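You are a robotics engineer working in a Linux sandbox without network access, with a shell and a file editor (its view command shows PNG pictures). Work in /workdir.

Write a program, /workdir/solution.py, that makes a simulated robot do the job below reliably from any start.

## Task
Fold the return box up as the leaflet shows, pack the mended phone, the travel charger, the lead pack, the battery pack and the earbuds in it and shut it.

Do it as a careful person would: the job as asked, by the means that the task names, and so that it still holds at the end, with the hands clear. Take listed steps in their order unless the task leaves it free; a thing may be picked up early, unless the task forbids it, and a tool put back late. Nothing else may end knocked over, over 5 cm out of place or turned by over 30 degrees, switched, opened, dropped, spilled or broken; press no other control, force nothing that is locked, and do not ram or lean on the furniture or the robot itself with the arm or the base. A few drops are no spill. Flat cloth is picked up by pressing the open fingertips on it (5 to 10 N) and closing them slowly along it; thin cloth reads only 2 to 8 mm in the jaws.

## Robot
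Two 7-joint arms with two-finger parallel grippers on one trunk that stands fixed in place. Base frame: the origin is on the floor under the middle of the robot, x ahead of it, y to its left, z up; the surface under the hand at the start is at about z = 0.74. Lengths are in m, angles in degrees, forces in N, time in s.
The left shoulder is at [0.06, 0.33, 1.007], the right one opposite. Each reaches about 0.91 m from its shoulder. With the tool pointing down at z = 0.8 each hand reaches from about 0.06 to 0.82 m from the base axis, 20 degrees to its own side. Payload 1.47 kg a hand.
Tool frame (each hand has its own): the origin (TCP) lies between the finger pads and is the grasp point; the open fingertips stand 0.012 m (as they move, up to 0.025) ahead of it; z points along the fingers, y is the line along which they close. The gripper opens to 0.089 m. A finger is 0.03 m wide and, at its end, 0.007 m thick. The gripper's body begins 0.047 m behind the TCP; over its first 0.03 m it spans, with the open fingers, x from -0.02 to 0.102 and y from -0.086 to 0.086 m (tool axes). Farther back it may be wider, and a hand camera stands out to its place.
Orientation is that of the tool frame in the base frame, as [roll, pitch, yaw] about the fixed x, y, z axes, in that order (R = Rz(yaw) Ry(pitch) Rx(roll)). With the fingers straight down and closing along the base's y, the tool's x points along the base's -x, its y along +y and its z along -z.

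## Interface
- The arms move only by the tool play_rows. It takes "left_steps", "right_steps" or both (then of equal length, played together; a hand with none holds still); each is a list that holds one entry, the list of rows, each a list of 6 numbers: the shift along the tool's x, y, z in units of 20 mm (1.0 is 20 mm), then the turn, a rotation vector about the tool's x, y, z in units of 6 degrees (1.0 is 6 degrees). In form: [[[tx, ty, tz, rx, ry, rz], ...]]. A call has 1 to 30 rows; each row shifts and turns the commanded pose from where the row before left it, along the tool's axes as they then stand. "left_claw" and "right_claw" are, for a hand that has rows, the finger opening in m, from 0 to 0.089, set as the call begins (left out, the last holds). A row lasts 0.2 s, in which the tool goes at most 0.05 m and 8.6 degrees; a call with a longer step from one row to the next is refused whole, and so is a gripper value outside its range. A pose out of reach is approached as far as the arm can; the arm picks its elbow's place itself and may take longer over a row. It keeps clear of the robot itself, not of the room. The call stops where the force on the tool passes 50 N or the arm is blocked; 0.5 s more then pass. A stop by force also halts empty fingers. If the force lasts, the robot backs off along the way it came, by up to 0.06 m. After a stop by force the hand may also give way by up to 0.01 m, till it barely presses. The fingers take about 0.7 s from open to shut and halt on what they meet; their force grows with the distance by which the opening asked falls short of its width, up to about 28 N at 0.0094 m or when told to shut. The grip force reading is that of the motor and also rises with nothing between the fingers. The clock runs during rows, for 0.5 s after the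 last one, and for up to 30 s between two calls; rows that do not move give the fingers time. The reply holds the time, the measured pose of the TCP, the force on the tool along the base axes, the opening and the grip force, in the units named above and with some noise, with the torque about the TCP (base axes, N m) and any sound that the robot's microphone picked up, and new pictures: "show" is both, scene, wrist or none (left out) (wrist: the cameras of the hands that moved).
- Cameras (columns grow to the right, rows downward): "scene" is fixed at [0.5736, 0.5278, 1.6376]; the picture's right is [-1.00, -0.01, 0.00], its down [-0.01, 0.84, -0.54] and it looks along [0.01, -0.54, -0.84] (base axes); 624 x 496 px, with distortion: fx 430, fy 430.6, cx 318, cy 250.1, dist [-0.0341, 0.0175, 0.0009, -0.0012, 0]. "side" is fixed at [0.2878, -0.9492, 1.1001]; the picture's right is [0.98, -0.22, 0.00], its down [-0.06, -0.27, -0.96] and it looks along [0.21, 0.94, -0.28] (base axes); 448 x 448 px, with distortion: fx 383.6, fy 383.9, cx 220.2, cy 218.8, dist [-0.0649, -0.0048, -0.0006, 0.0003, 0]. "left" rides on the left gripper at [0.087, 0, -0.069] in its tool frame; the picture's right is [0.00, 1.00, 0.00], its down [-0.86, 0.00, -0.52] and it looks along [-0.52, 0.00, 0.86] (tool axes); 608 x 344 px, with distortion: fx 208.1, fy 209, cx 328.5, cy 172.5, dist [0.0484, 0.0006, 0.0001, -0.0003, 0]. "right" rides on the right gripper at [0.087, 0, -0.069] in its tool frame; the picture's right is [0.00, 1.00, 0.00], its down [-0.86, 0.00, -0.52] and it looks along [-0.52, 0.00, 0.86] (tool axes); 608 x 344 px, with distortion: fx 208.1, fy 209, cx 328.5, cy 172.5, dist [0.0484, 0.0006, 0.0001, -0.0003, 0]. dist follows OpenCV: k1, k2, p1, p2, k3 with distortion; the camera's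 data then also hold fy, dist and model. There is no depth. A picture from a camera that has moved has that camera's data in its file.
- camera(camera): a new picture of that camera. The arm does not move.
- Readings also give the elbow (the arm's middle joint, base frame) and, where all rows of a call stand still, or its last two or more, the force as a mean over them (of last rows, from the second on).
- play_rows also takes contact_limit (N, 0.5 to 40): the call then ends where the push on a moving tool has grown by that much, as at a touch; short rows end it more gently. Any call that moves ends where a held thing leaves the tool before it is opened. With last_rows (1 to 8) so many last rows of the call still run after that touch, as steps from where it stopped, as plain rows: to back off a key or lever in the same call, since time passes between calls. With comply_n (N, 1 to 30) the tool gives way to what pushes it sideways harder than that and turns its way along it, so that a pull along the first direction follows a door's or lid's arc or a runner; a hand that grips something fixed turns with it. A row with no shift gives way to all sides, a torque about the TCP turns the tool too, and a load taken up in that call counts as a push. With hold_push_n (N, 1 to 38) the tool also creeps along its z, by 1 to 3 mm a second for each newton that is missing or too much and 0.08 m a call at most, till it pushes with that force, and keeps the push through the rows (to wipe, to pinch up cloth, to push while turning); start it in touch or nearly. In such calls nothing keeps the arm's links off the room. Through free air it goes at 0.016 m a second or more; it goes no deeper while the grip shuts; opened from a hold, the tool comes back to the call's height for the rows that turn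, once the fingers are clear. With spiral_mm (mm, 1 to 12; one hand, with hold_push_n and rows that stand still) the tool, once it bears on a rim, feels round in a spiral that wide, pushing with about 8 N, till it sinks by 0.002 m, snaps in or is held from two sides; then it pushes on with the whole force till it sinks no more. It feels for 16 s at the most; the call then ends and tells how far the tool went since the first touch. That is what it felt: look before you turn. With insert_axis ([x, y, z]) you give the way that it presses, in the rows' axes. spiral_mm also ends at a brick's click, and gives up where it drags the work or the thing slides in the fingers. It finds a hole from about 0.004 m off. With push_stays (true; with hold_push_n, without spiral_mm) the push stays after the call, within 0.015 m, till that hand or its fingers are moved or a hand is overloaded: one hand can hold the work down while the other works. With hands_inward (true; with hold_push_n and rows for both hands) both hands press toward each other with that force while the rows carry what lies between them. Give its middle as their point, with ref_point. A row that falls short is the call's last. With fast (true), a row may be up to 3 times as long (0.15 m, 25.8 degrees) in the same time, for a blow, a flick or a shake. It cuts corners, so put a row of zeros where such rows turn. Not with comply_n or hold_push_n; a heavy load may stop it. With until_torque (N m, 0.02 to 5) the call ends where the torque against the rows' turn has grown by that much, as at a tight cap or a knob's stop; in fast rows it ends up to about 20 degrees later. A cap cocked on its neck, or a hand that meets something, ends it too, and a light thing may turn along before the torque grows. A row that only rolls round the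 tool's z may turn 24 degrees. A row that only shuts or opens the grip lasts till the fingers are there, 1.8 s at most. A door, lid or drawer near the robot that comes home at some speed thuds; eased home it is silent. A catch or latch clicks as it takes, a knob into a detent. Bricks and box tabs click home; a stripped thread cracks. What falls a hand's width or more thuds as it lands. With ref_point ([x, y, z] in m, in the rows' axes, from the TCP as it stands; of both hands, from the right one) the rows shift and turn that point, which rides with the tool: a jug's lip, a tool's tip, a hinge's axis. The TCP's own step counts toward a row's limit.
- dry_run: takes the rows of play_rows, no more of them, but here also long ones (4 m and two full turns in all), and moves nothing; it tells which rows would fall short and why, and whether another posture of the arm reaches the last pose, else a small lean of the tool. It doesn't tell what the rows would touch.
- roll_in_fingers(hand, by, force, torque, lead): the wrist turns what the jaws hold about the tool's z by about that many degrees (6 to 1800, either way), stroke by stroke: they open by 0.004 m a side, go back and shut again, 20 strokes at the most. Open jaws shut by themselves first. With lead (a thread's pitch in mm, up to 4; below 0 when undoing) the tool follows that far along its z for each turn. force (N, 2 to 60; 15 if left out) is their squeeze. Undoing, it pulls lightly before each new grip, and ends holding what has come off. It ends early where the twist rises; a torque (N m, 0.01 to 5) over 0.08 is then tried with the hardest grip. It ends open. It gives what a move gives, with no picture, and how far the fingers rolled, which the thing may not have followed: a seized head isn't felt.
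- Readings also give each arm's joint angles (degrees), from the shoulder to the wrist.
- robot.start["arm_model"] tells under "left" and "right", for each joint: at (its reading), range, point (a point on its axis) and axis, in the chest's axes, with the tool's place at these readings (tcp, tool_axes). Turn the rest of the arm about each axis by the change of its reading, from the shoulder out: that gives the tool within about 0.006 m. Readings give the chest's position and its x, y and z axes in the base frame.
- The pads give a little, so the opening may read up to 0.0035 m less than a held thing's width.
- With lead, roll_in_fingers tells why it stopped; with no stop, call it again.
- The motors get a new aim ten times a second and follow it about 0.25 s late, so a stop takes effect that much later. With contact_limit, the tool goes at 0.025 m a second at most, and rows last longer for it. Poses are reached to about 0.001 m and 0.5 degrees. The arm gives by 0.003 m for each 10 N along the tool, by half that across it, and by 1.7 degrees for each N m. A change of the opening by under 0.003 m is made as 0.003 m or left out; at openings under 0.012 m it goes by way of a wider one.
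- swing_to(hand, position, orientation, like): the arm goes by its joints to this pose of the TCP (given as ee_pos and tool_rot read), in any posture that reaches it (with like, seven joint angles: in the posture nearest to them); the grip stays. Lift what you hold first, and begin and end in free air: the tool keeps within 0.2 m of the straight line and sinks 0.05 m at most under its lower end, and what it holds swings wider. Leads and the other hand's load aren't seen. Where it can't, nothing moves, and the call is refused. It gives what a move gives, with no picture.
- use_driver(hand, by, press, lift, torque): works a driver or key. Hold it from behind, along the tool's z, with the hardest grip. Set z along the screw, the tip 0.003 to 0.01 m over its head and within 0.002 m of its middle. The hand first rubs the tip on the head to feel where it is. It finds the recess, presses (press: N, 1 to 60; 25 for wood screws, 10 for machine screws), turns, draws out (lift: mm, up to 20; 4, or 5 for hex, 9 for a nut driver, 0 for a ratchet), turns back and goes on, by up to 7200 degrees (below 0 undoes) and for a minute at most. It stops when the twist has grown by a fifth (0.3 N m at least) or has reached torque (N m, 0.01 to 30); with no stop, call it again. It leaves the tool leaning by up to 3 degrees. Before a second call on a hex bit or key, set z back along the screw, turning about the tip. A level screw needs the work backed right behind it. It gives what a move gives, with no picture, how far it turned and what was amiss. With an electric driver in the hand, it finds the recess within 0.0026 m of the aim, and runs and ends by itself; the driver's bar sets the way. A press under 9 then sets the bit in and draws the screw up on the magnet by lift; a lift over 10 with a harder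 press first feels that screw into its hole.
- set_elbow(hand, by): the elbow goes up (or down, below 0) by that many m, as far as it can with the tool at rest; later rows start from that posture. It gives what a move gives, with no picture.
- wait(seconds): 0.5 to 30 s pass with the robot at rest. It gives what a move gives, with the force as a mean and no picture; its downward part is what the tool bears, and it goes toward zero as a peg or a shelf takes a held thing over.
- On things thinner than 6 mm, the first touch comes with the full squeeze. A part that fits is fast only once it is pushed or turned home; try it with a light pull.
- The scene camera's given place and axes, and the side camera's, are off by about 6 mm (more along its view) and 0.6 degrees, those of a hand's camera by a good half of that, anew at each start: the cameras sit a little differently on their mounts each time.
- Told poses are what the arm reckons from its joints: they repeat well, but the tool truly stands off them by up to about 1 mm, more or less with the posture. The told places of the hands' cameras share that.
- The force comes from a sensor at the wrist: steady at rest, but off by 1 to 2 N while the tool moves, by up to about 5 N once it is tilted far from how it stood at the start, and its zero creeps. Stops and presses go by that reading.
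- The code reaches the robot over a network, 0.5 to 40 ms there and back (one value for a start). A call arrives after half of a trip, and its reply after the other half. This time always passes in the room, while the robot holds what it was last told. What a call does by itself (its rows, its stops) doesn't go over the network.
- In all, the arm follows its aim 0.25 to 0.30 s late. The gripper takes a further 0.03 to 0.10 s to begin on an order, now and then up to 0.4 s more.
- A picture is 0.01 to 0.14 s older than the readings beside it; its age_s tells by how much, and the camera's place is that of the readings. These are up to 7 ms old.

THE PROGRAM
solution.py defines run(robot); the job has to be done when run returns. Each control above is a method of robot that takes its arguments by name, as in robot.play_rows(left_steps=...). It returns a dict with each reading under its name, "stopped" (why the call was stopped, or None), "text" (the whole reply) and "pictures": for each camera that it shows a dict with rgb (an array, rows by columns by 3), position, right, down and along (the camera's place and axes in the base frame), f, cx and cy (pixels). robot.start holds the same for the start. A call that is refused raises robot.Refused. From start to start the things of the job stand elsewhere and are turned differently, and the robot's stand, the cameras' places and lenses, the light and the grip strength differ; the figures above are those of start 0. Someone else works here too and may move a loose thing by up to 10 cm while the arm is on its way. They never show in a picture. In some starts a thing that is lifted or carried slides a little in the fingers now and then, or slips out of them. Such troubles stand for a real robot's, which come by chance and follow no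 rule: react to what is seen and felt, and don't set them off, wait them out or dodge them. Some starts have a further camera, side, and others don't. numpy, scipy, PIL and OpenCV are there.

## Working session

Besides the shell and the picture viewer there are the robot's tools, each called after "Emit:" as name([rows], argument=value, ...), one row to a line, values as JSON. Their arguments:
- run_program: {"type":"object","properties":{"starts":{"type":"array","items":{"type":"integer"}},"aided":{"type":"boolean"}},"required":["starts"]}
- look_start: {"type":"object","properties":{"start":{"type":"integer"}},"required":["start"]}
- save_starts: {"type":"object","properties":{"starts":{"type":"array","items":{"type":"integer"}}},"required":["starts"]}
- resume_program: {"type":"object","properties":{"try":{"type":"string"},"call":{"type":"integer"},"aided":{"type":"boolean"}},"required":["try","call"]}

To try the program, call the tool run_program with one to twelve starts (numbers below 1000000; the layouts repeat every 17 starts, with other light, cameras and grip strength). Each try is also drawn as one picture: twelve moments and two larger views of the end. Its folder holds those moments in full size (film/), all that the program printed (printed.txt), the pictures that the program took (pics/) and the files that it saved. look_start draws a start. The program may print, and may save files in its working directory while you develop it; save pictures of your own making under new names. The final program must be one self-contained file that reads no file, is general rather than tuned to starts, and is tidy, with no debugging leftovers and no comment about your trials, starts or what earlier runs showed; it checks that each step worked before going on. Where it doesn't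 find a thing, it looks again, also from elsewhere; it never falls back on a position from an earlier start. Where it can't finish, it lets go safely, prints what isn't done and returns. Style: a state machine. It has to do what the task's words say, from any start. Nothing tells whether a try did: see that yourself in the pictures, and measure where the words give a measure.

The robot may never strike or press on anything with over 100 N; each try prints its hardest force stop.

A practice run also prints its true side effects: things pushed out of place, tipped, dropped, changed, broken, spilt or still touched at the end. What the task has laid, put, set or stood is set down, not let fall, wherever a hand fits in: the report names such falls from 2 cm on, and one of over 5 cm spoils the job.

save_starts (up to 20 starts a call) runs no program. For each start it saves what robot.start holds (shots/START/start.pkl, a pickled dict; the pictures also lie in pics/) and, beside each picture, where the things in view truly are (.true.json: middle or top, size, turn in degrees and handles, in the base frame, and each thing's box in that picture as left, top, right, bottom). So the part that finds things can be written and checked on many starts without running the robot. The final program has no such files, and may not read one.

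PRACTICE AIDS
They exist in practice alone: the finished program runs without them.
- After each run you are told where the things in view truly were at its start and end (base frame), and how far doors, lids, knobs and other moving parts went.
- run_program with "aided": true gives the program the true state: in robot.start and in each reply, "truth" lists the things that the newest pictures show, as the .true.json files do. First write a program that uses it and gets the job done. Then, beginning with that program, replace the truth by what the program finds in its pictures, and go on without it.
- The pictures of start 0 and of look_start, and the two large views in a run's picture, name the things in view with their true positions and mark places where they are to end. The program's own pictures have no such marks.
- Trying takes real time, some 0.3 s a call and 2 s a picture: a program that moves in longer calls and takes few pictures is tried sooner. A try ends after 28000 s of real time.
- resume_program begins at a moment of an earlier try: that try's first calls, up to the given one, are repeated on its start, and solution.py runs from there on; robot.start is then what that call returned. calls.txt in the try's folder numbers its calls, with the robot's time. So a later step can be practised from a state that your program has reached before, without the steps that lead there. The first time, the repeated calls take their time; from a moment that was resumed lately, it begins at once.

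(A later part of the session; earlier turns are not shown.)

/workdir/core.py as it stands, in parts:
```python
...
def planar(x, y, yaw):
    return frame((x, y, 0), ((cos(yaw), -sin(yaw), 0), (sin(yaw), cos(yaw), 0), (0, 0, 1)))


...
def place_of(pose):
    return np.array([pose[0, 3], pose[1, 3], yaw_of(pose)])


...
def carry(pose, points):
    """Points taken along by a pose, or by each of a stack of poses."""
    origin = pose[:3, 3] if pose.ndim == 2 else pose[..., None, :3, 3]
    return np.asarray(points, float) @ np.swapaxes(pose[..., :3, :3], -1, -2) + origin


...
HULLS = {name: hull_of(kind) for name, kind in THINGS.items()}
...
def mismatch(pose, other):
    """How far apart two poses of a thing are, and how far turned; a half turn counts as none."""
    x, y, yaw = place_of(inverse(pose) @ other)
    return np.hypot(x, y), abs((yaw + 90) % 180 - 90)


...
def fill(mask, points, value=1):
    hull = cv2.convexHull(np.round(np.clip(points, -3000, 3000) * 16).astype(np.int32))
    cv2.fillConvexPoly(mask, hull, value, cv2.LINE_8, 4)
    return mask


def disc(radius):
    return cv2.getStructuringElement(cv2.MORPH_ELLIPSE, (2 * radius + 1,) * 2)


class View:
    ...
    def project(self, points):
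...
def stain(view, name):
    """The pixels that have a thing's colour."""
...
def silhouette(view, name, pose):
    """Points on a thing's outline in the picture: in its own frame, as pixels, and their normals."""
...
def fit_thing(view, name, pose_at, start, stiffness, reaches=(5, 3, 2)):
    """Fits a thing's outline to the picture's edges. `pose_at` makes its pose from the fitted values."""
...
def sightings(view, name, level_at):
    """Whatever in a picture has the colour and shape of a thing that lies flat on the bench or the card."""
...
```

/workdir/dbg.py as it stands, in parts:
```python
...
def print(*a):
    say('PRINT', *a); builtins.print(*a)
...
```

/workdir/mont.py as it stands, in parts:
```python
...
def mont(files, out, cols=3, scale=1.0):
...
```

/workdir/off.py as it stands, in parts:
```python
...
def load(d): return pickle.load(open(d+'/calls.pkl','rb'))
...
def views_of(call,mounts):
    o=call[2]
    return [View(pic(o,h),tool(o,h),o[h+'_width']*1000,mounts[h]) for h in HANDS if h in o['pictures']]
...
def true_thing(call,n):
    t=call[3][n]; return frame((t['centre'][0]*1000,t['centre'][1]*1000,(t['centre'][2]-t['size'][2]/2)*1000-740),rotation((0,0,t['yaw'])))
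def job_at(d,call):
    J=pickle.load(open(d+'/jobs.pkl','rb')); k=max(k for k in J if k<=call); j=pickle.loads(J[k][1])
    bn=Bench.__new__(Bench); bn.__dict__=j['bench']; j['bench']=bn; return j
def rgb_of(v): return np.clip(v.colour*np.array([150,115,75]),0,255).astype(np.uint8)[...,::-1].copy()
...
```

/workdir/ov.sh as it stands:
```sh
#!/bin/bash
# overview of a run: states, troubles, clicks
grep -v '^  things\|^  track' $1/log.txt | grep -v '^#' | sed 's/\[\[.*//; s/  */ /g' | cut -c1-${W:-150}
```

```bash
cd /workdir && for s in 103 104 105; do ./ov.sh runs/052_start$s | grep -v 'locate.*{} *$' | cut -c1-110 | awk '/STATE FOLD left wing/{p=1} p'; echo; done
```

```text
STATE FOLD left wing call 162 273s [ 474.6 -106.8 1.1] 
STATE SLIDE right wing call 182 312s [ 475.3 -105.1 0.6] -> [393. -60. 12.] 
STATE FOLD right wing call 192 326s [393.5 -60.7 12.3] 
STATE FOLD flap call 212 367s [393.9 -61.6 12.3] 
STATE RAISE_LID raising the lid call 245 415s [391.4 -61.2 11.7] 
 locate raising the lid err [-1. 0.3 -0.8] {'left wing': (100, 90)} 
STATE PACK packing call 258 442s [393. -61.9 11.2] 
 plan mended phone 4 left 44 [-112.5 -0. -0. ] [416.6 -57.3 11.2]
 inhand mended phone slide (tool axes) [-2.6 0.2 -0.2] tilt 0 w 43.9
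 inhand mended phone slide (tool axes) [-3.4 -0.5 0.7] tilt 0 w 43.9
 placed mended phone [-0.3 -3.8 -0.2] tilt 0
 locate packing err [-0.9 0.3 -0.8] {'left wing': (100, 90)} 
STATE PACK packing call 277 471s [393.1 -61.9 11.2] 
 plan travel charger 13 left 42 [ 74.9 -3.6 -13.5] [364.5 -35.9 -78.8]
 inhand travel charger slide (tool axes) [-1.1 -0.6 1. ] tilt 0 w 42.0
 inhand travel charger slide (tool axes) [ 0.3 -0.4 1.1] tilt 0 w 42.0
 placed travel charger [ -0.2 -1.5 -179.2] tilt 0
 locate packing err [-0.9 -1.7 -0.2] {'left wing': (100, 90)} 
STATE PACK packing call 296 503s [393.5 -63.9 11.8] 
 plan earbuds 4 right 48 [-141.4 -0. -0. ] [376.5 -97. -78.2]
 inhand earbuds slide (tool axes) [-0.2 0.8 0.2] tilt 0 w 48.0
 inhand earbuds slide (tool axes) [-2.3 0.7 -0.5] tilt 1 w 48.0
 placed earbuds [ 0.4 -2.6 0.2] tilt 0
 locate packing err [-1. -1.6 -0.2] {'left wing': (100, 90)} 
STATE PACK packing call 314 532s [393.4 -63.8 11.8] 
 plan lead pack 5 right 68 [123.1 -0. -0. ] [ 412.3 -139.5 11.8]
 inhand lead pack slide (tool axes) [-0.4 -1.3 -0.2] tilt 0 w 67.2
 inhand lead pack slide (tool axes) [-1. -0.9 0.2] tilt 0 w 67.2
 placed lead pack [ -1.4 -0.2 -179.8] tilt 0
 locate packing err [-1. -1.6 -0.2] {'left wing': (100, 90)} 
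STATE PACK packing call 332 556s [393.3 -63.7 11.8] 
 plan battery pack 7 right 58 [-73.5 -4. 13.4] [379.4 12.5 11.8]
 inhand battery pack slide (tool axes) [-1.7 1. -0.4] tilt 0 w 58.1
 inhand battery pack slide (tool axes) [-1.5 0.4 0.1] tilt 0 w 58.1
 placed battery pack [0.1 2.5 0.2] tilt 0
 locate packing err [-0.6 -2.3 -0.2] {'left wing': (100, 90)} 
STATE SHUT shutting the lid call 350 581s [393.9 -64.4 11.8] 
 locate shutting the lid err [10.7 -3.9 0.2] {'back wall': (112, 87), 'left wing': (100, 90), 'lid': (68, 93),
STATE SHUT shutting the lid call 370 620s [403.3 -64.6 12.2] 
 locate shutting the lid err [10.8 -4.5 -0.8] {'back wall': (112, 87), 'left wing': (100, 90), 'lid': (68, 93)
STATE SHUT shutting the lid call 391 661s [411.5 -60. 12.2] 
 locate shutting the lid err [-1.8 -3.9 0.1] {'back wall': (106, 87), 'left wing': (100, 90)} 
STATE DONE [] call 412 700s [406.1 -58.2 12.1] 

STATE FOLD left wing call 153 265s [524.8 -37.6 7.7] 
STATE FOLD right wing call 175 309s [524.8 -35.7 7.1] 
STATE SLIDE flap call 197 353s [524.8 -36.9 7.4] -> [441. 0. 20.] 
STATE FOLD flap call 207 369s [442.1 0.3 20.6] 
PRINT FOLD (flap): the flap does not come up
STATE FOLD flap call 253 437s [443.2 0.9 20.3] 
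STATE SLIDE raising the lid call 286 487s [444. 4.3 19.4] -> [441. 0. 12.] 
STATE RAISE_LID raising the lid call 296 502s [439.2 0. 12.5] 
 locate raising the lid err [ 0.1 -1.5 0.8] {'left wing': (100, 90)} 
STATE PACK packing call 309 530s [440.4 -3.4 12.8] 
 plan mended phone 17 left 44 [-113. -5.5 -12.9] [463.8 1.9 12.8]
PRINT PACK (packing): the mended phone is not where it was
 locate packing err [ 0. -1.4 0.9] {'left wing': (100, 90)} 
STATE PACK packing call 320 548s [440.3 -3.3 12.9] 
 plan mended phone 18 left 44 [-113. -5.5 -12.9] [463.7 2. 12.9]
PRINT PACK (packing): the mended phone is not where it was
 locate packing err [ 0. -1.4 0.8] {'left wing': (100, 90)} 
STATE PACK packing call 331 566s [440.3 -3.3 12.8] 
 plan mended phone 17 left 44 [-113. -5.5 -12.9] [463.7 2. 12.8]
PRINT PACK (packing): the mended phone is not where it was
 locate packing err [-0.1 -1.5 0.9] {'left wing': (100, 90)} 
STATE PACK packing call 342 584s [440.3 -3.5 12.9] 
 plan mended phone 18 left 44 [-113. -5.5 -12.9] [463.7 1.9 12.9]
PRINT PACK (packing): the mended phone is not where it was
 locate packing err [-0.1 -1.2 0.9] {'left wing': (100, 90)} 
STATE PACK packing call 353 602s [440.2 -3.2 12.9] 
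 plan mended phone 18 left 44 [-113. -5.5 -12.9] [463.6 2.1 12.9]
PRINT PACK (packing): the mended phone is not where it was
 locate packing err [-0. -1.4 0.9] {'left wing': (100, 90)} 
STATE PACK packing call 365 623s [440.3 -3.3 12.9] 
 plan mended phone 19 left 44 [-112.9 -0. -0. ] [463.7 2. 12.9]
 inhand mended phone slide (tool axes) [ 0.2 -0.8 0.2] tilt 0 w 43.9
 inhand mended phone slide (tool axes) [-0.4 0.4 3.3] tilt 0 w 43.9
 placed mended phone [ 0.3 -0.1 0.1] tilt 0
 locate packing err [-0. -1.4 0.9] {'left wing': (100, 90)} FAILED
 locate packing err [ 0. -1.2 0.7] {'left wing': (100, 90)} 
STATE PACK packing call 390 660s [440.3 -3.2 12.7] 
 plan travel charger 4 left 42 [-162.4 -0. -0. ] [411.1 22. 102.7]
 inhand travel charger slide (tool axes) [ 1. 0.2 -0.2] tilt 0 w 42.0
 inhand travel charger slide (tool axes) [1.2 0.3 2.7] tilt 1 w 42.0
 placed travel charger [-0.8 1.2 0.3] tilt 0
 locate packing err [ 0.3 -1.2 1.1] {'left wing': (100, 90)} 
STATE PACK packing call 408 690s [440.5 -3.1 13.1] 
 plan earbuds 9 right 48 [ 6.7 -13.9 -1.6] [424.2 -36.7 103.1]
 inhand earbuds slide (tool axes) [0.4 0.2 0.9] tilt 0 w 48.0
 inhand earbuds slide (tool axes) [0.2 0.1 1.1] tilt 0 w 48.0
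 placed earbuds [ 0.7 0. 179.9] tilt 0
 locate packing err [ 0.3 -1. 1. ] {'left wing': (100, 90)} 
STATE PACK packing call 426 713s [440.5 -2.9 13. ] 
 plan lead pack 4 right 68 [-99.6 -0. -0. ] [461. -78.3 13. ]
 inhand lead pack slide (tool axes) [-0.7 0.5 0. ] tilt 0 w 67.2
 inhand lead pack slide (tool axes) [-0.3 -0.2 -0.6] tilt 0 w 67.2
 placed lead pack [ 1.1 0. -180. ] tilt 0
 locate packing err [ 0.6 -1.3 1.1] {'left wing': (100, 90)} 
STATE PACK packing call 444 742s [440.9 -3.2 13.1] 
 plan battery pack 4 right 58 [22.5 -0. -0. ] [425.2 72.8 13.1]
PRINT PACK (packing): the battery pack is not between the fingers
 locate packing err [ 0.7 -1.4 1.1] {'left wing': (100, 90)} 
STATE PACK packing call 457 759s [440.9 -3.2 13.1] 
 plan battery pack 5 right 58 [-154.8 -0. -0. ] [425.3 72.7 13.1]
 inhand battery pack slide (tool axes) [-0.7 -0.3 -0.7] tilt 0 w 58.0
 inhand battery pack slide (tool axes) [-0.6 -0.4 4.6] tilt 2 w 58.0
 placed battery pack [ -1.7 -1.4 179.9] tilt 0
 locate packing err [ 0.6 -2.6 1.1] {'left wing': (100, 90)} 
STATE SHUT shutting the lid call 476 791s [441.1 -3.4 13.1] 
 locate shutting the lid err [-0.1 -4.9 0.6] {'left wing': (100, 90)} 
STATE DONE [] call 496 832s [441. -5.8 13.6] 

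STATE FOLD left wing call 142 237s [494.9 8. -3.9] 
STATE FOLD right wing call 163 279s [494.8 8.7 -4.1] 
STATE SLIDE flap call 184 321s [495.5 7.6 -3.9] -> [445. 40. 16.] 
STATE FOLD flap call 194 336s [445.9 37.3 16.4] 
STATE RAISE_LID raising the lid call 214 365s [448. 38.4 16.2] 
 locate raising the lid err [ 0.4 -2.6 0.1] {'left wing': (100, 91)} 
STATE PACK packing call 227 394s [446.1 36.6 16.1] 
 plan mended phone 4 left 44 [-28.5 -0. -0. ] [469.1 43.3 16.1]
 inhand mended phone slide (tool axes) [-1.1 0.2 0.7] tilt 0 w 43.9
 inhand mended phone slide (tool axes) [-0.8 -0.4 0.2] tilt 0 w 43.9
 placed mended phone [ 0.3 1.7 -0.1] tilt 0
 locate packing err [ 2.2 -2.8 0.6] {'left wing': (100, 91)} 
STATE PACK packing call 245 418s [447.9 36.9 16.6] 
 plan travel charger 6 left 42 [-50.3 -0. -0. ] [417. 60. 106.6]
 inhand travel charger slide (tool axes) [-0.6 -0.7 0.8] tilt 0 w 41.9
 inhand travel charger slide (tool axes) [-0.6 0.1 -0.3] tilt 0 w 41.9
 placed travel charger [ -1. 0.3 -179.6] tilt 0
 locate packing err [ 2.7 -2.7 0.4] {'left wing': (100, 91)} 
STATE PACK packing call 263 443s [448.3 37.1 16.4] 
 plan earbuds 7 right 48 [-2.7 -0. -0. ] [433.9 2.7 106.4]
 inhand earbuds slide (tool axes) [-0.1 -0.4 0.5] tilt 0 w 48.1
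 inhand earbuds slide (tool axes) [-0.3 -0.6 0.8] tilt 0 w 48.1
PRINT PACK (packing): something is in the way of the load
 locate packing err [ 2.8 -2.4 0.3] {'left wing': (100, 91)} 
STATE PACK packing call 287 474s [448.4 37.5 16.3] 
 plan earbuds 7 right 48 [-2.6 -0. -0. ] [434. 3.1 106.3]
 inhand earbuds slide (tool axes) [-0.8 -0.8 -0.1] tilt 0 w 48.1
 inhand earbuds slide (tool axes) [-0.6 -0.3 -0.6] tilt 0 w 48.1
PRINT PACK (packing): something is in the way of the load
 locate packing err [ 2.8 -2.4 0.3] {'left wing': (100, 91)} 
STATE PACK packing call 311 505s [448.3 37.5 16.3] 
 plan earbuds 7 right 48 [-2.3 -0. -0. ] [433.9 3.1 106.3]
 inhand earbuds slide (tool axes) [ 0.1 -0.1 0.3] tilt 0 w 48.1
 inhand earbuds slide (tool axes) [-0.2 -0.5 -0. ] tilt 0 w 48.1
PRINT PACK (packing): something is in the way of the load
 locate packing err [ 2.8 -2.5 0.1] {'left wing': (100, 91)} 
STATE PACK packing call 335 537s [448.4 37.4 16.1] 
 plan earbuds 7 right 48 [-2.4 -0. -0. ] [433.8 3. 106.1]
 inhand earbuds slide (tool axes) [ 0.9 -1.1 -0. ] tilt 0 w 48.1
 inhand earbuds slide (tool axes) [ 0.3 -0.3 -0. ] tilt 0 w 48.1
 placed earbuds [ 0.6 -1.4 179.9] tilt 0
 locate packing err [ 2.8 -2.7 0.2] {'left wing': (100, 91)} 
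STATE PACK packing call 353 560s [448.4 37.2 16.2] 
 plan lead pack 4 right 68 [-142.6 -0. -0. ] [473.1 -36.8 16.2]
 inhand lead pack slide (tool axes) [-0.9 0.5 0.6] tilt 0 w 67.1
 inhand lead pack slide (tool axes) [ 0.1 -0.2 4.3] tilt 1 w 67.1
 placed lead pack [ -0.8 1.1 179.8] tilt 0
 locate packing err [ 2.9 -2.7 0.3] {'left wing': (100, 91)} 
STATE PACK packing call 372 591s [448.5 37.2 16.3] 
 plan battery pack 5 right 58 [ 2.1 -0. -0. ] [428.7 112.2 16.3]
PRINT PACK (packing): the battery pack is not where it was
 locate packing err [ 2.9 -2.3 0.2] {'left wing': (100, 91)} 
STATE PACK packing call 383 603s [448.4 37.6 16.2] 
 plan battery pack 5 right 58 [ 2. -0. -0.] [428.7 112.6 16.2]
PRINT PACK (packing): the battery pack is not where it was
 locate packing err [ 2.9 -2.5 0.1] {'left wing': (100, 91)} 
STATE PACK packing call 394 615s [448.5 37.4 16.1] 
 plan battery pack 5 right 58 [ 2. -0. -0.] [428.9 112.4 16.1]
PRINT PACK (packing): the battery pack is not where it was
 locate packing err [ 2.9 -2.9 0.5] {'left wing': (100, 91)} 
STATE PACK packing call 405 627s [448.5 37. 16.5] 
 plan battery pack 5 right 58 [ 2.1 -0. -0. ] [428.5 111.9 16.5]
PRINT PACK (packing): the battery pack is not where it was
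 locate packing err [ 2.9 -2.5 0.3] {'left wing': (100, 91)} 
STATE PACK packing call 416 639s [448.5 37.4 16.3] 
 plan battery pack 5 right 58 [ 1.9 -0. -0. ] [428.6 112.4 16.3]
PRINT PACK (packing): the battery pack is not where it was
 locate packing err [ 2.9 -2.6 0.3] {'left wing': (100, 91)} 
STATE PACK packing call 427 651s [448.5 37.3 16.3] 
 plan battery pack 5 right 58 [ 2. -0. -0.] [428.6 112.3 16.3]
PRINT PACK (packing): the battery pack is not where it was
 locate packing err [ 2.9 -2.8 0.5] {'left wing': (100, 91)} 
STATE PACK packing call 438 663s [448.5 37.1 16.5] 
 plan battery pack 5 right 58 [ 1.9 -0. -0. ] [428.4 112. 16.5]
PRINT PACK (packing): the battery pack is not where it was
 locate packing err [ 3.1 -2.4 0.2] {'left wing': (100, 91)} 
STATE PACK packing call 449 676s [448.6 37.5 16.2] 
 plan battery pack 5 right 58 [ 1.9 -0. -0. ] [428.9 112.5 16.2]
PRINT PACK (packing): the battery pack is not where it was
 locate packing err [ 2.8 -2.5 0.3] {'left wing': (100, 91)} 
STATE PACK packing call 460 688s [448.4 37.4 16.3] 
 plan battery pack 5 right 58 [ 2. -0. -0.] [428.6 112.4 16.3]
PRINT PACK (packing): the battery pack is not where it was
 locate packing err [ 3.2 -2.5 0.3] {'left wing': (100, 91)} 
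STATE PACK packing call 471 699s [448.8 37.5 16.3] 
 plan battery pack 5 right 58 [ 2. -0. -0.] [429. 112.5 16.3]
PRINT PACK (packing): the battery pack is not where it was
PRINT Not done: packing, shutting the lid
```

```bash
cd /workdir && ls v | tr '\n' ' ' | cut -c1-1500; echo; cat off.py mont.py; cat src/c_vision.py
```

```text
a.png b.png m.png 

from core import *
import pickle, glob, time
from mont import mont
np.set_printoptions(precision=1,suppress=True,linewidth=200)
def load(d): return pickle.load(open(d+'/calls.pkl','rb'))
def tool(o,h): return frame(np.multiply(o[h+'_ee_pos'],1000)-740*UP,Rotation.from_euler('xyz',o[h+'_tool_rot'],degrees=True).as_matrix())
def pic(o,h):
    p=dict(o['pictures'][h]); p['rgb']=cv2.imdecode(p['rgb'],1); return p
def views_of(call,mounts):
    o=call[2]
    return [View(pic(o,h),tool(o,h),o[h+'_width']*1000,mounts[h]) for h in HANDS if h in o['pictures']]
def true_box(call):
    b=call[3]['return box']; return planar(b['centre'][0]*1000,b['centre'][1]*1000,(b['yaw']+180)%180-90)
def true_folds(call):
    return {k[11:].replace('lid ','') if k!='return box lid' else 'lid':t['now'] for k,t in call[3].items() if 'now' in t}
def true_thing(call,n):
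    t=call[3][n]; return frame((t['centre'][0]*1000,t['centre'][1]*1000,(t['centre'][2]-t['size'][2]/2)*1000-740),rotation((0,0,t['yaw'])))
def job_at(d,call):
    J=pickle.load(open(d+'/jobs.pkl','rb')); k=max(k for k in J if k<=call); j=pickle.loads(J[k][1])
    bn=Bench.__new__(Bench); bn.__dict__=j['bench']; j['bench']=bn; return j
def rgb_of(v): return np.clip(v.colour*np.array([150,115,75]),0,255).astype(np.uint8)[...,::-1].copy()
def draw(v,box,f,k=1.5,names=PANELS):
    im=cv2.resize(rgb_of(v),None,fx=k,fy=k,interpolation=cv2.INTER_CUBIC)
    idx,flat,px,nm=visible_outline(v,box,f,names); off,found=snap(v.white,px,nm,1.5)
    for p,ok in zip(px,found): cv2.circle(im,tuple(np.round(p*k+(k-1)/2).astype(int)),2,(0,200,0) if ok else (0,0,255),-1)
    return im
import sys, cv2, numpy as np
def mont(files, out, cols=3, scale=1.0):
    ims=[cv2.imread(f) if isinstance(f,str) else f for f in files]
    ims=[cv2.resize(i,None,fx=scale,fy=scale,interpolation=cv2.INTER_CUBIC if scale>1 else cv2.INTER_AREA) for i in ims]
    h=max(i.shape[0] for i in ims); w=max(i.shape[1] for i in ims)
    rows=(len(ims)+cols-1)//cols
    M=np.zeros((rows*h,cols*w,3),np.uint8)
    for k,i in enumerate(ims):
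        M[k//cols*h:k//cols*h+i.shape[0],k%cols*w:k%cols*w+i.shape[1]]=i
        lab=files[k] if isinstance(files[k],str) else str(k)
        cv2.putText(M,lab[-26:],(k%cols*w+3,k//cols*h+12),0,0.4,(0,255,255),1)
    cv2.imwrite(out,M)
if __name__=='__main__':
    mont(sys.argv[4:],sys.argv[1],int(sys.argv[2]),float(sys.argv[3]))


# ---------------------------------------------------------------- pictures

WOOD_TINT = (0.26, -0.42)


def tint_of(rgb):
    """Colour without brightness: log(red / green) and log(blue / green)."""
    logs = np.log(rgb)
    return logs[..., ::2] - logs[..., 1:2]


def wood_colour(rgb):
    pixels = rgb[::4, ::4].reshape(-1, 3)
    pixels = pixels[(pixels[:, 1] > 45) & (pixels[:, 0] < 250)]
    tints, centre = tint_of(pixels), np.array(WOOD_TINT)
    for window in (0.2, 0.12, 0.08, 0.08):
        near = length(tints - centre, axis=1) < window
        if near.sum() < 50:
            return np.exp([WOOD_TINT[0], 0, WOOD_TINT[1]]) * np.median(rgb[..., 1]) * 0.7
        centre = np.median(tints[near], 0)
    return np.exp([centre[0], 0, centre[1]]) * np.median(pixels[near, 1])


def sample(image, pixels):
    pixels = pixels.astype(np.float32)
    return cv2.remap(image, pixels[..., 0], pixels[..., 1], cv2.INTER_LINEAR)


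def fill(mask, points, value=1):
    hull = cv2.convexHull(np.round(np.clip(points, -3000, 3000) * 16).astype(np.int32))
    cv2.fillConvexPoly(mask, hull, value, cv2.LINE_8, 4)
    return mask


def disc(radius):
    return cv2.getStructuringElement(cv2.MORPH_ELLIPSE, (2 * radius + 1,) * 2)


class View:
    """A hand camera's picture, in colours relative to the bench's wood.

    `mount` is the correction of the camera's told place (shift, turn), shared by all its pictures.
    """

    def __init__(self, picture, tool, opening, mount):
        rgb = np.asarray(picture['rgb'], np.float32)[..., :3] + 1
        self.colour = cv2.GaussianBlur((rgb / wood_colour(rgb)).astype(np.float32), (0, 0), 0.6)
        self.white = self.colour[..., 2] - self.colour[..., 0]
        self.card = np.clip(self.white / self.colour[..., 0] * 4 - 2, -1, 1)
        self.red, self.blue = np.moveaxis(tint_of(self.colour), -1, 0)
        axes = np.transpose([picture['right'], picture['down'], picture['along']])
        self.told = frame(np.multiply(picture['position'], 1000) - BENCH_HEIGHT * UP,
                          Rotation.from_matrix(axes).as_matrix())
        self.focal = np.array([picture['f'], picture.get('fy', picture['f'])])
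        self.centre = np.array([picture['cx'], picture['cy']])
        self.distortion = picture.get('dist', (0, 0, 0, 0, 0))
        self.tool, self.mount = tool, mount
        self.fingers = np.zeros(rgb.shape[:2], np.uint8)
        for block in finger_blocks(opening):
            fill(self.fingers, self.project(carry(tool, block)))
        self.clear = 1 - cv2.dilate(self.fingers, disc(7))
        self.clear[:3] = self.clear[-12:] = self.clear[:, :3] = self.clear[:, -3:] = 0

    @property
    def camera(self):
        return self.told @ frame(self.mount[:3], rotation(self.mount[3:]))

    def project(self, points):
        local = carry(inverse(self.camera), points)
        x, y = np.moveaxis(np.clip(local[..., :2] / np.maximum(local[..., 2:], 1), -3, 3), -1, 0)
        k1, k2, p1, p2, k3 = self.distortion
        r2 = x * x + y * y
        radial = 1 + r2 * (k1 + r2 * (k2 + r2 * k3))
        return self.centre + self.focal * np.stack([
            x * radial + 2 * p1 * x * y + p2 * (r2 + 2 * x * x),
            y * radial + 2 * p2 * x * y + p1 * (r2 + 2 * y * y)], -1)

    def on_level(self, pixel, height):
        """The points at that height which show at pixels."""
        ray = cv2.undistortPoints(np.reshape((pixel - self.centre) / self.focal, (-1, 1, 2)),
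                                  np.eye(3), np.array(self.distortion, float)).reshape(np.shape(pixel))
        ray, eye = np.insert(ray, 2, 1, -1) @ self.camera[:3, :3].T, self.camera[:3, 3]
        return eye + ray * (height - eye[2]) / np.minimum(ray[..., 2:], -1e-3)

    def sees(self, points):
        return sample(self.clear, self.project(points)[None])[0] > 0

    def from_above(self, image):
        """The image laid out on the bench's grid, and where it tells anything."""
        pixels = self.project(GRID)
        return sample(image, pixels), sample(self.clear, pixels) > 0


CELL = 4.0
GRID_ORIGIN = np.array([100.0, -680.0, 0.0])
GRID = GRID_ORIGIN + CELL * np.moveaxis(np.mgrid[:230, :340, :1][..., 0], 0, -1)


def cells_of(points):
    """(column, row) on the bench's grid."""
    return ((points - GRID_ORIGIN) / CELL)[..., 1::-1]


# ---------------------------------------------------------------- seeing the box

def panel_outlines(box, folds):
    frames = panel_frames(folds)
    return [carry(box @ frames[name], np.insert(part.outline, 2, CARD / 2, 1)) for name, part in PANELS.items()]


def find_box(views, folds):
    """The box's rough pose, by laying its shape over the bench's white patches."""
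    total, count = 0, 0
    for view in views:
        white, seen = view.from_above(view.card)
        total, count = total + white * seen, count + seen
    white = (total / np.maximum(count, 1)).astype(np.float32)
    half, best = 80, (0, None)
    padded = np.pad(white, half)
    for yaw in range(-60, 61, 3):
        shape = np.zeros((2 * half + 1,) * 2, np.uint8)
        for outline in panel_outlines(planar(0, 0, yaw), folds):
            fill(shape, outline[:, 1::-1] / CELL + half)
        shape = cv2.morphologyEx(shape, cv2.MORPH_CLOSE, disc(1))
        ring = cv2.dilate(shape, disc(5)) - shape
        template = (shape / shape.sum() - ring / ring.sum()).astype(np.float32) / 2
        _, score, _, (column, row) = cv2.minMaxLoc(cv2.matchTemplate(padded, template, cv2.TM_CCORR))
        if score > best[0]:
            best = score, planar(*GRID[row, column, :2], yaw)
    return best[1] if best[0] > 0.4 else None


def outline_samples(name):
    """Points along a panel's outline, their outward normals, and which of them lie on creases."""
    part = PANELS[name]
    points, normals = [], []
    for start, end in zip(part.outline, np.roll(part.outline, -1, 0)):
        span = length(end - start)
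        normal = unit((end - start) @ [[0, 1], [-1, 0]])
        normal *= np.sign(normal @ (start - part.outline.mean(0)))
        for along in np.linspace(4, span - 4, int(span / 6)):
            points.append(np.r_[start + (end - start) * along / span, CARD / 2])
            normals.append(np.r_[normal, 0])
    points, normals = np.array(points), np.array(normals)
    joined = [other for key, other in PANELS.items() if key == part.parent or other.parent == name]
    return points, normals, np.any([within(other.outline, points + normals / 2) for other in joined], 0)


SAMPLES = {name: outline_samples(name) for name in PANELS}
PANEL_NAMES = list(PANELS)


def first_hit(frames, eye, targets):
    """The index of the first panel on the ray from the eye through each target, or -1."""
    nearest, which = np.full(len(targets), np.inf), np.full(len(targets), -1)
    for index, (name, part) in enumerate(PANELS.items()):
        back = inverse(frames[name])
        start = carry(back, eye)
        rays = carry(back, targets) - start
        share = (CARD / 2 - start[2]) / np.where(abs(rays[:, 2]) < 1e-6, 1e-6, rays[:, 2])
        hit = (share > 0) & (share < nearest) & within(part.outline, start + rays * share[:, None])
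        nearest[hit], which[hit] = share[hit], index
    return which


def visible_outline(view, box, folds, names):
    """Where the named panels should show white against something else.

    Returns each point's panel, its flat coordinates, its pixel and the outward normal in the picture.
    """
    frames, eye = panel_frames(folds), carry(inverse(box), view.camera[:3, 3])
    parts = []
    for name in names:
        points, normals, creased = SAMPLES[name]
        rays = unit(carry(inverse(frames[name]), eye) - points)
        across = unit(np.cross(np.cross(UP, normals), rays))
        across *= np.sign(np.sum(across * normals, 1, keepdims=True))
        flat = points + CARD / 2 * np.where(creased[:, None], across, np.sign(rays[:, 2:]) * UP)
        cut_shows = ~creased & (np.sum(rays * normals, 1) > 0.6)
        turn = frames[name][:3, :3].T
        parts.append((np.full(len(flat), PANEL_NAMES.index(name)), flat, carry(frames[name], flat),
                      across @ turn, np.cross(UP, normals) @ turn, cut_shows, abs(rays[:, 2]) > 0.2))
    index, flat, point, across, along, cut_shows, steep = map(np.concatenate, zip(*parts))
    inside, *outside = np.split(first_hit(frames, eye, np.concatenate([point + k * across for k in (-2.5, 2, 5)])), 3)
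    pixel, ahead, beside = view.project(carry(box, [point, point + along, point + across]))
    normal = unit((ahead - pixel) @ [[0, 1], [-1, 0]])
    normal *= np.sign(np.sum(normal * (beside - pixel), 1, keepdims=True))
    keep = steep & (inside == index) & ((np.max(outside, 0) < 0) | (cut_shows & (point[:, 2] > 10)))
    keep &= sample(view.clear, pixel[None])[0] > 0
    return index[keep], flat[keep], pixel[keep], normal[keep]


def snap(image, pixel, normal, reach):
    """How far along each normal the image falls most steeply, and whether it clearly does."""
    if not len(pixel):
        return np.zeros(0), np.zeros(0, bool)
    steps = np.arange(-reach - 1.5, reach + 1.6, 0.5)
    line = pixel[:, None] + steps[:, None] * normal[:, None]
    tangent = (normal @ [[0, 1], [-1, 0]])[:, None]
    profile = sum(sample(image, line + side * tangent) for side in (-1.2, 0, 1.2)) / 3
    drop = profile[:, :-4] - profile[:, 4:]
    rows, peak = np.arange(len(drop)), 1 + np.argmax(drop[:, 1:-1], 1)
    before, top, after = (drop[rows, peak + k] for k in (-1, 0, 1))
    fine = np.clip((after - before) / np.maximum(4 * top - 2 * before - 2 * after, 1e-6), -0.5, 0.5)
    return steps[peak + 2] + fine / 2, (top > 0.13) & (top >= before) & (top >= after)


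def fit_box(views, box, folds, reaches, names=PANELS, mounts=()):
    """Fits the box's pose, and the given camera mounts, to the named panels' outlines."""
    frames = np.array([panel_frames(folds)[name] for name in PANELS])
    for reach in reaches:
        marks = []
        for view in views:
            index, flat, pixel, normal = visible_outline(view, box, folds, names)
            offset, found = snap(view.white, pixel, normal, reach)
            points = carry(frames[index], flat[:, None])[:, 0]
            marks.append((points[found], (pixel + offset[:, None] * normal)[found], normal[found]))
        start = np.concatenate([place_of(box), *mounts])

        def adopt(values):
            for mount, new in zip(mounts, values[3:].reshape(-1, 6)):
                mount[:] = new
            return planar(*values[:3])

        def misfit(change):
            pose = adopt(start + change)
            errors = [np.sum((view.project(carry(pose, points)) - target) * normal, 1)
                      for view, (points, target, normal) in zip(views, marks)]
            return np.concatenate([change / 10, *(mount / (8, 8, 8, 0.8, 0.8, 0.8) for mount in mounts), *errors])

        box = adopt(start + least_squares(misfit, 0 * start, loss='cauchy', f_scale=reach / 4,
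                                          x_scale='jac', max_nfev=12, ftol=1e-4).x)
    return box


def agreement(views, box, folds, names=PANELS):
    """The share of the named panels' outlines that shows where it should."""
    found = np.concatenate([snap(view.white, *visible_outline(view, box, folds, names)[2:],
                                 round(500 / view.camera[2, 3] + 0.5))[1] for view in views])
    return found.sum() / max(len(found), 30)


def refit_box(views, box, folds, names=PANELS):
    """The box's pose if it lies within a finger's width of the given one, else None."""
    fits = [fit_box(views, box, folds, reaches, names) for reaches in ((4, 2), (12, 5, 2))]
    score, best = max(((agreement(views, fit, folds, names), fit) for fit in fits), key=lambda pair: pair[0])
    return best if score > 0.55 else None


def cover(views, box, folds):
    """How much more card than bench the pictures show inside the box's shape."""
    outlines, total = panel_outlines(box, folds), 0
    splits = np.cumsum([len(outline) for outline in outlines])[:-1]
    for view in views:
        shape = np.zeros_like(view.clear)
        for pixels in np.split(view.project(np.concatenate(outlines)), splits):
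            fill(shape, pixels)
        total += np.sum(view.card, where=shape & view.clear > 0)
    return total


def scan_places(views, box, folds):
    """The box's rough pose after it has been pushed about."""
    for pitch in (40, 20, 8, 4):
        steps = np.arange(-2, 3) * pitch
        box = max((box @ planar(*values) for values in corners(steps, steps, steps[1:-1] / 2)),
                  key=lambda pose: cover(views, pose, folds))
    return box


def scan_folds(views, box, folds, expected):
    """The angles of some creases that explain the pictures best; what they leave open stays as expected."""
    def merit(angles):
        return cover(views, box, {**folds, **angles}) - 0.6 * sum(abs(angles[name] - expected[name]) for name in angles)

    results = []
    for angles in (expected, {name: folds.get(name, 0) for name in expected}):
        for spread, pitch in ((60, 12), (12, 3)):
            for name in expected:
                angles = max(({**angles, name: angle} for angle in angles[name] + np.arange(-spread, spread + 1, pitch)
                              if -45 * name.endswith('ear') - 2 < angle < 125), key=merit)
        results.append(angles)
    return max(results, key=merit)
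```

```bash
cd /workdir && cat > t12.py <<'EOF'
from off import *
import re
ims=[]
for d,name in (('runs/052_start102','earbuds'),('runs/052_start104','mended phone'),('runs/052_start105','battery pack')):
    C=load(d); L=open(d+'/log.txt').read().split('\n')
    i=next(i for i,l in enumerate(L) if 'is not where it was' in l and name in l)
    c=int(re.match(r'#(\d+)',L[i-1]).group(1))+1
    j=job_at(d,c); v=views_of(C[c],j['mounts'])[0]
    print(d,c,C[c][0])
    im=rgb_of(v); T=true_thing(C[c],name)
    s=fit_thing(v,name,lambda x: planar(*x),place_of(T),0.01); print(s.support,s.share,mismatch(s.pose,T))
    col=stain(v,name)
    inside = fill(np.zeros_like(col), v.project(carry(s.pose, HULLS[name])))
    ring = (cv2.dilate(inside, disc(6)) - cv2.dilate(inside, disc(3))) & v.clear
    plain = (abs(v.red + 0.1) < 0.27) & (v.blue < 0.55) & (v.colour[..., 1] > 0.4) & (col == 0)
    print(col[inside&v.clear>0].mean(), plain[ring>0].mean(), [(x.support,x.share) for x in sightings(v,name,lambda s:0)])
    for p in silhouette(v,name,T)[1]: cv2.circle(im,tuple(p.round().astype(int)),1,(0,0,255),-1)
    ims+= [im, cv2.cvtColor((col*200+v.clear*40).astype(np.uint8),8)]
mont(ims,'v/a.png',2,0.9)
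EOF
python3 t12.py
```

```text
runs/052_start102 258 camera
1.0 1.0 (np.float64(1.9621533111933267), np.float64(0.3000270947475059))
0.9139855548260013 0.5622377622377622 []
runs/052_start104 313 camera
0.90625 1.0 (np.float64(0.919053693540594), np.float64(0.3700243785983446))
0.4998567335243553 0.8923357664233577 [(np.float64(0.6909090909090909), np.float64(0.859375))]
runs/052_start105 376 camera
0.25 1.0 (np.float64(1.587105125914778), np.float64(0.3957091440179994))
0.7015233668990447 0.8986731001206273 []
```

View /workdir/v/a.png

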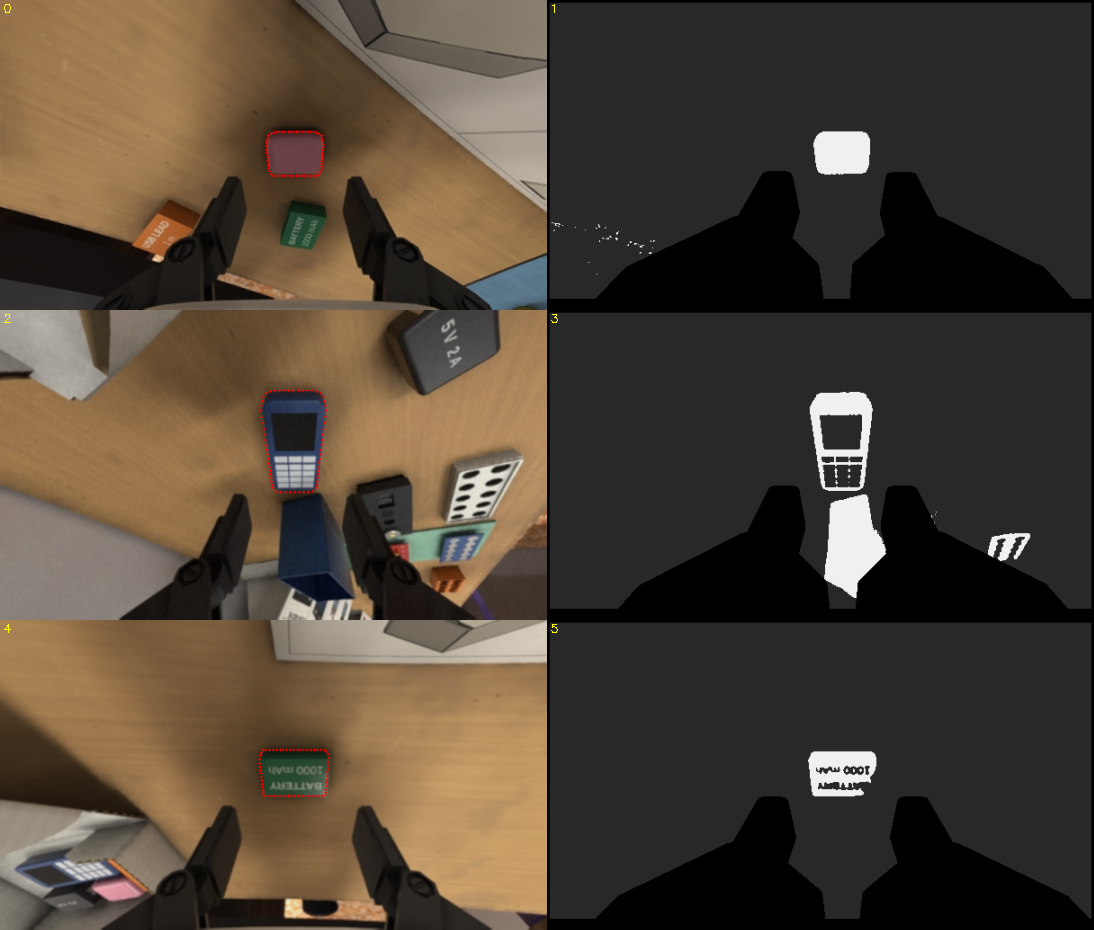

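```bash
cd /workdir && head -30 t9.py t10.py t11.py | cut -c1-200; ls runs/*/calls.pkl | wc -l; ls runs/*/jobs.pkl | wc -l; du -sh runs; ls shots | wc -l
```

```text
==> t9.py <==
from off import *
c=load('runs/038_start11'); m=pickle.load(open('/tmp/m38.pkl','rb'))
ims=[]
for i,n in ((27,'travel charger'),(265,'mended phone'),(283,'mended phone'),(320,'earbuds'),(338,'lead pack'),(357,'battery pack')):
    v=views_of(c[i],m)[0]; T=true_thing(c[i],n)
    im=np.clip(v.colour*np.array([150,115,75]),0,255).astype(np.uint8)[...,::-1].copy(); im=cv2.resize(im,None,fx=3,fy=3,interpolation=cv2.INTER_CUBIC)
    pts,px,nm=silhouette(v,n,T); off,found=snap(contrast(v,n),px,nm,5); sh=sample(v.clear,px[None])[0]>0
    for p,nn,o,ok in zip(px,nm,off,found&sh):
        cv2.circle(im,tuple(np.round(p*3+1).astype(int)),2,(0,0,255),-1)
        if ok: cv2.circle(im,tuple(np.round((p+nn*o)*3+1).astype(int)),2,(0,200,0),-1)
    ims.append(im[240:930,680:1280])
mont(ims,'v/a.png',3,0.8)

==> t10.py <==
from off import *
rng=np.random.default_rng(0)
for d in ('runs/038_start11','runs/039_start102','runs/039_start103'):
  c=load(d)
  cams=[i for i,x in enumerate(c) if x[2]['pictures'] and any(h in x[2]['pictures'] for h in HANDS)]
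  for a,b in zip(cams,cams[1:]):
    if b==a+1 and a>25 and tool(c[a][2],'right')[2,3]<100:
        j=job_at(d,a); m=j['mounts']
        V=views_of(c[a],m)+views_of(c[b],m); f=true_folds(c[b]); tb=true_box(c[b])
        out=[]
        for dd in (0,25,40,40,70):
            an=rng.uniform(0,360)
            box=fit_box(V,tb@planar(dd*cos(an),dd*sin(an),rng.normal()*dd/10),f,(12,5,2))
            out.append(f'{length((box-tb)[:2,3]):3.0f}mm {agreement(V,box,f):.2f}')
        print(d[-3:],a,' | '.join(out))

==> t11.py <==
from off import *
ims=[]
for d,a in (('runs/039_start102',38),('runs/039_start102',88),('runs/039_start103',96)):
    c=load(d); j=job_at(d,a); V=views_of(c[a],j['mounts'])+views_of(c[a+1],j['mounts']); tb=true_box(c[a]); f=true_folds(c[a])
    print(agreement(V,tb,f),agreement(V,fit_box(V,tb,f,(4,2)),f), agreement(V,fit_box(V,tb,j['folds'],(4,2)),j['folds']))
    ims+=[draw(v,fit_box(V,tb,f,(4,2)),f,1.25) for v in V]
mont(ims,'v/a.png',2)
39
27
1.2G	runs
17
```

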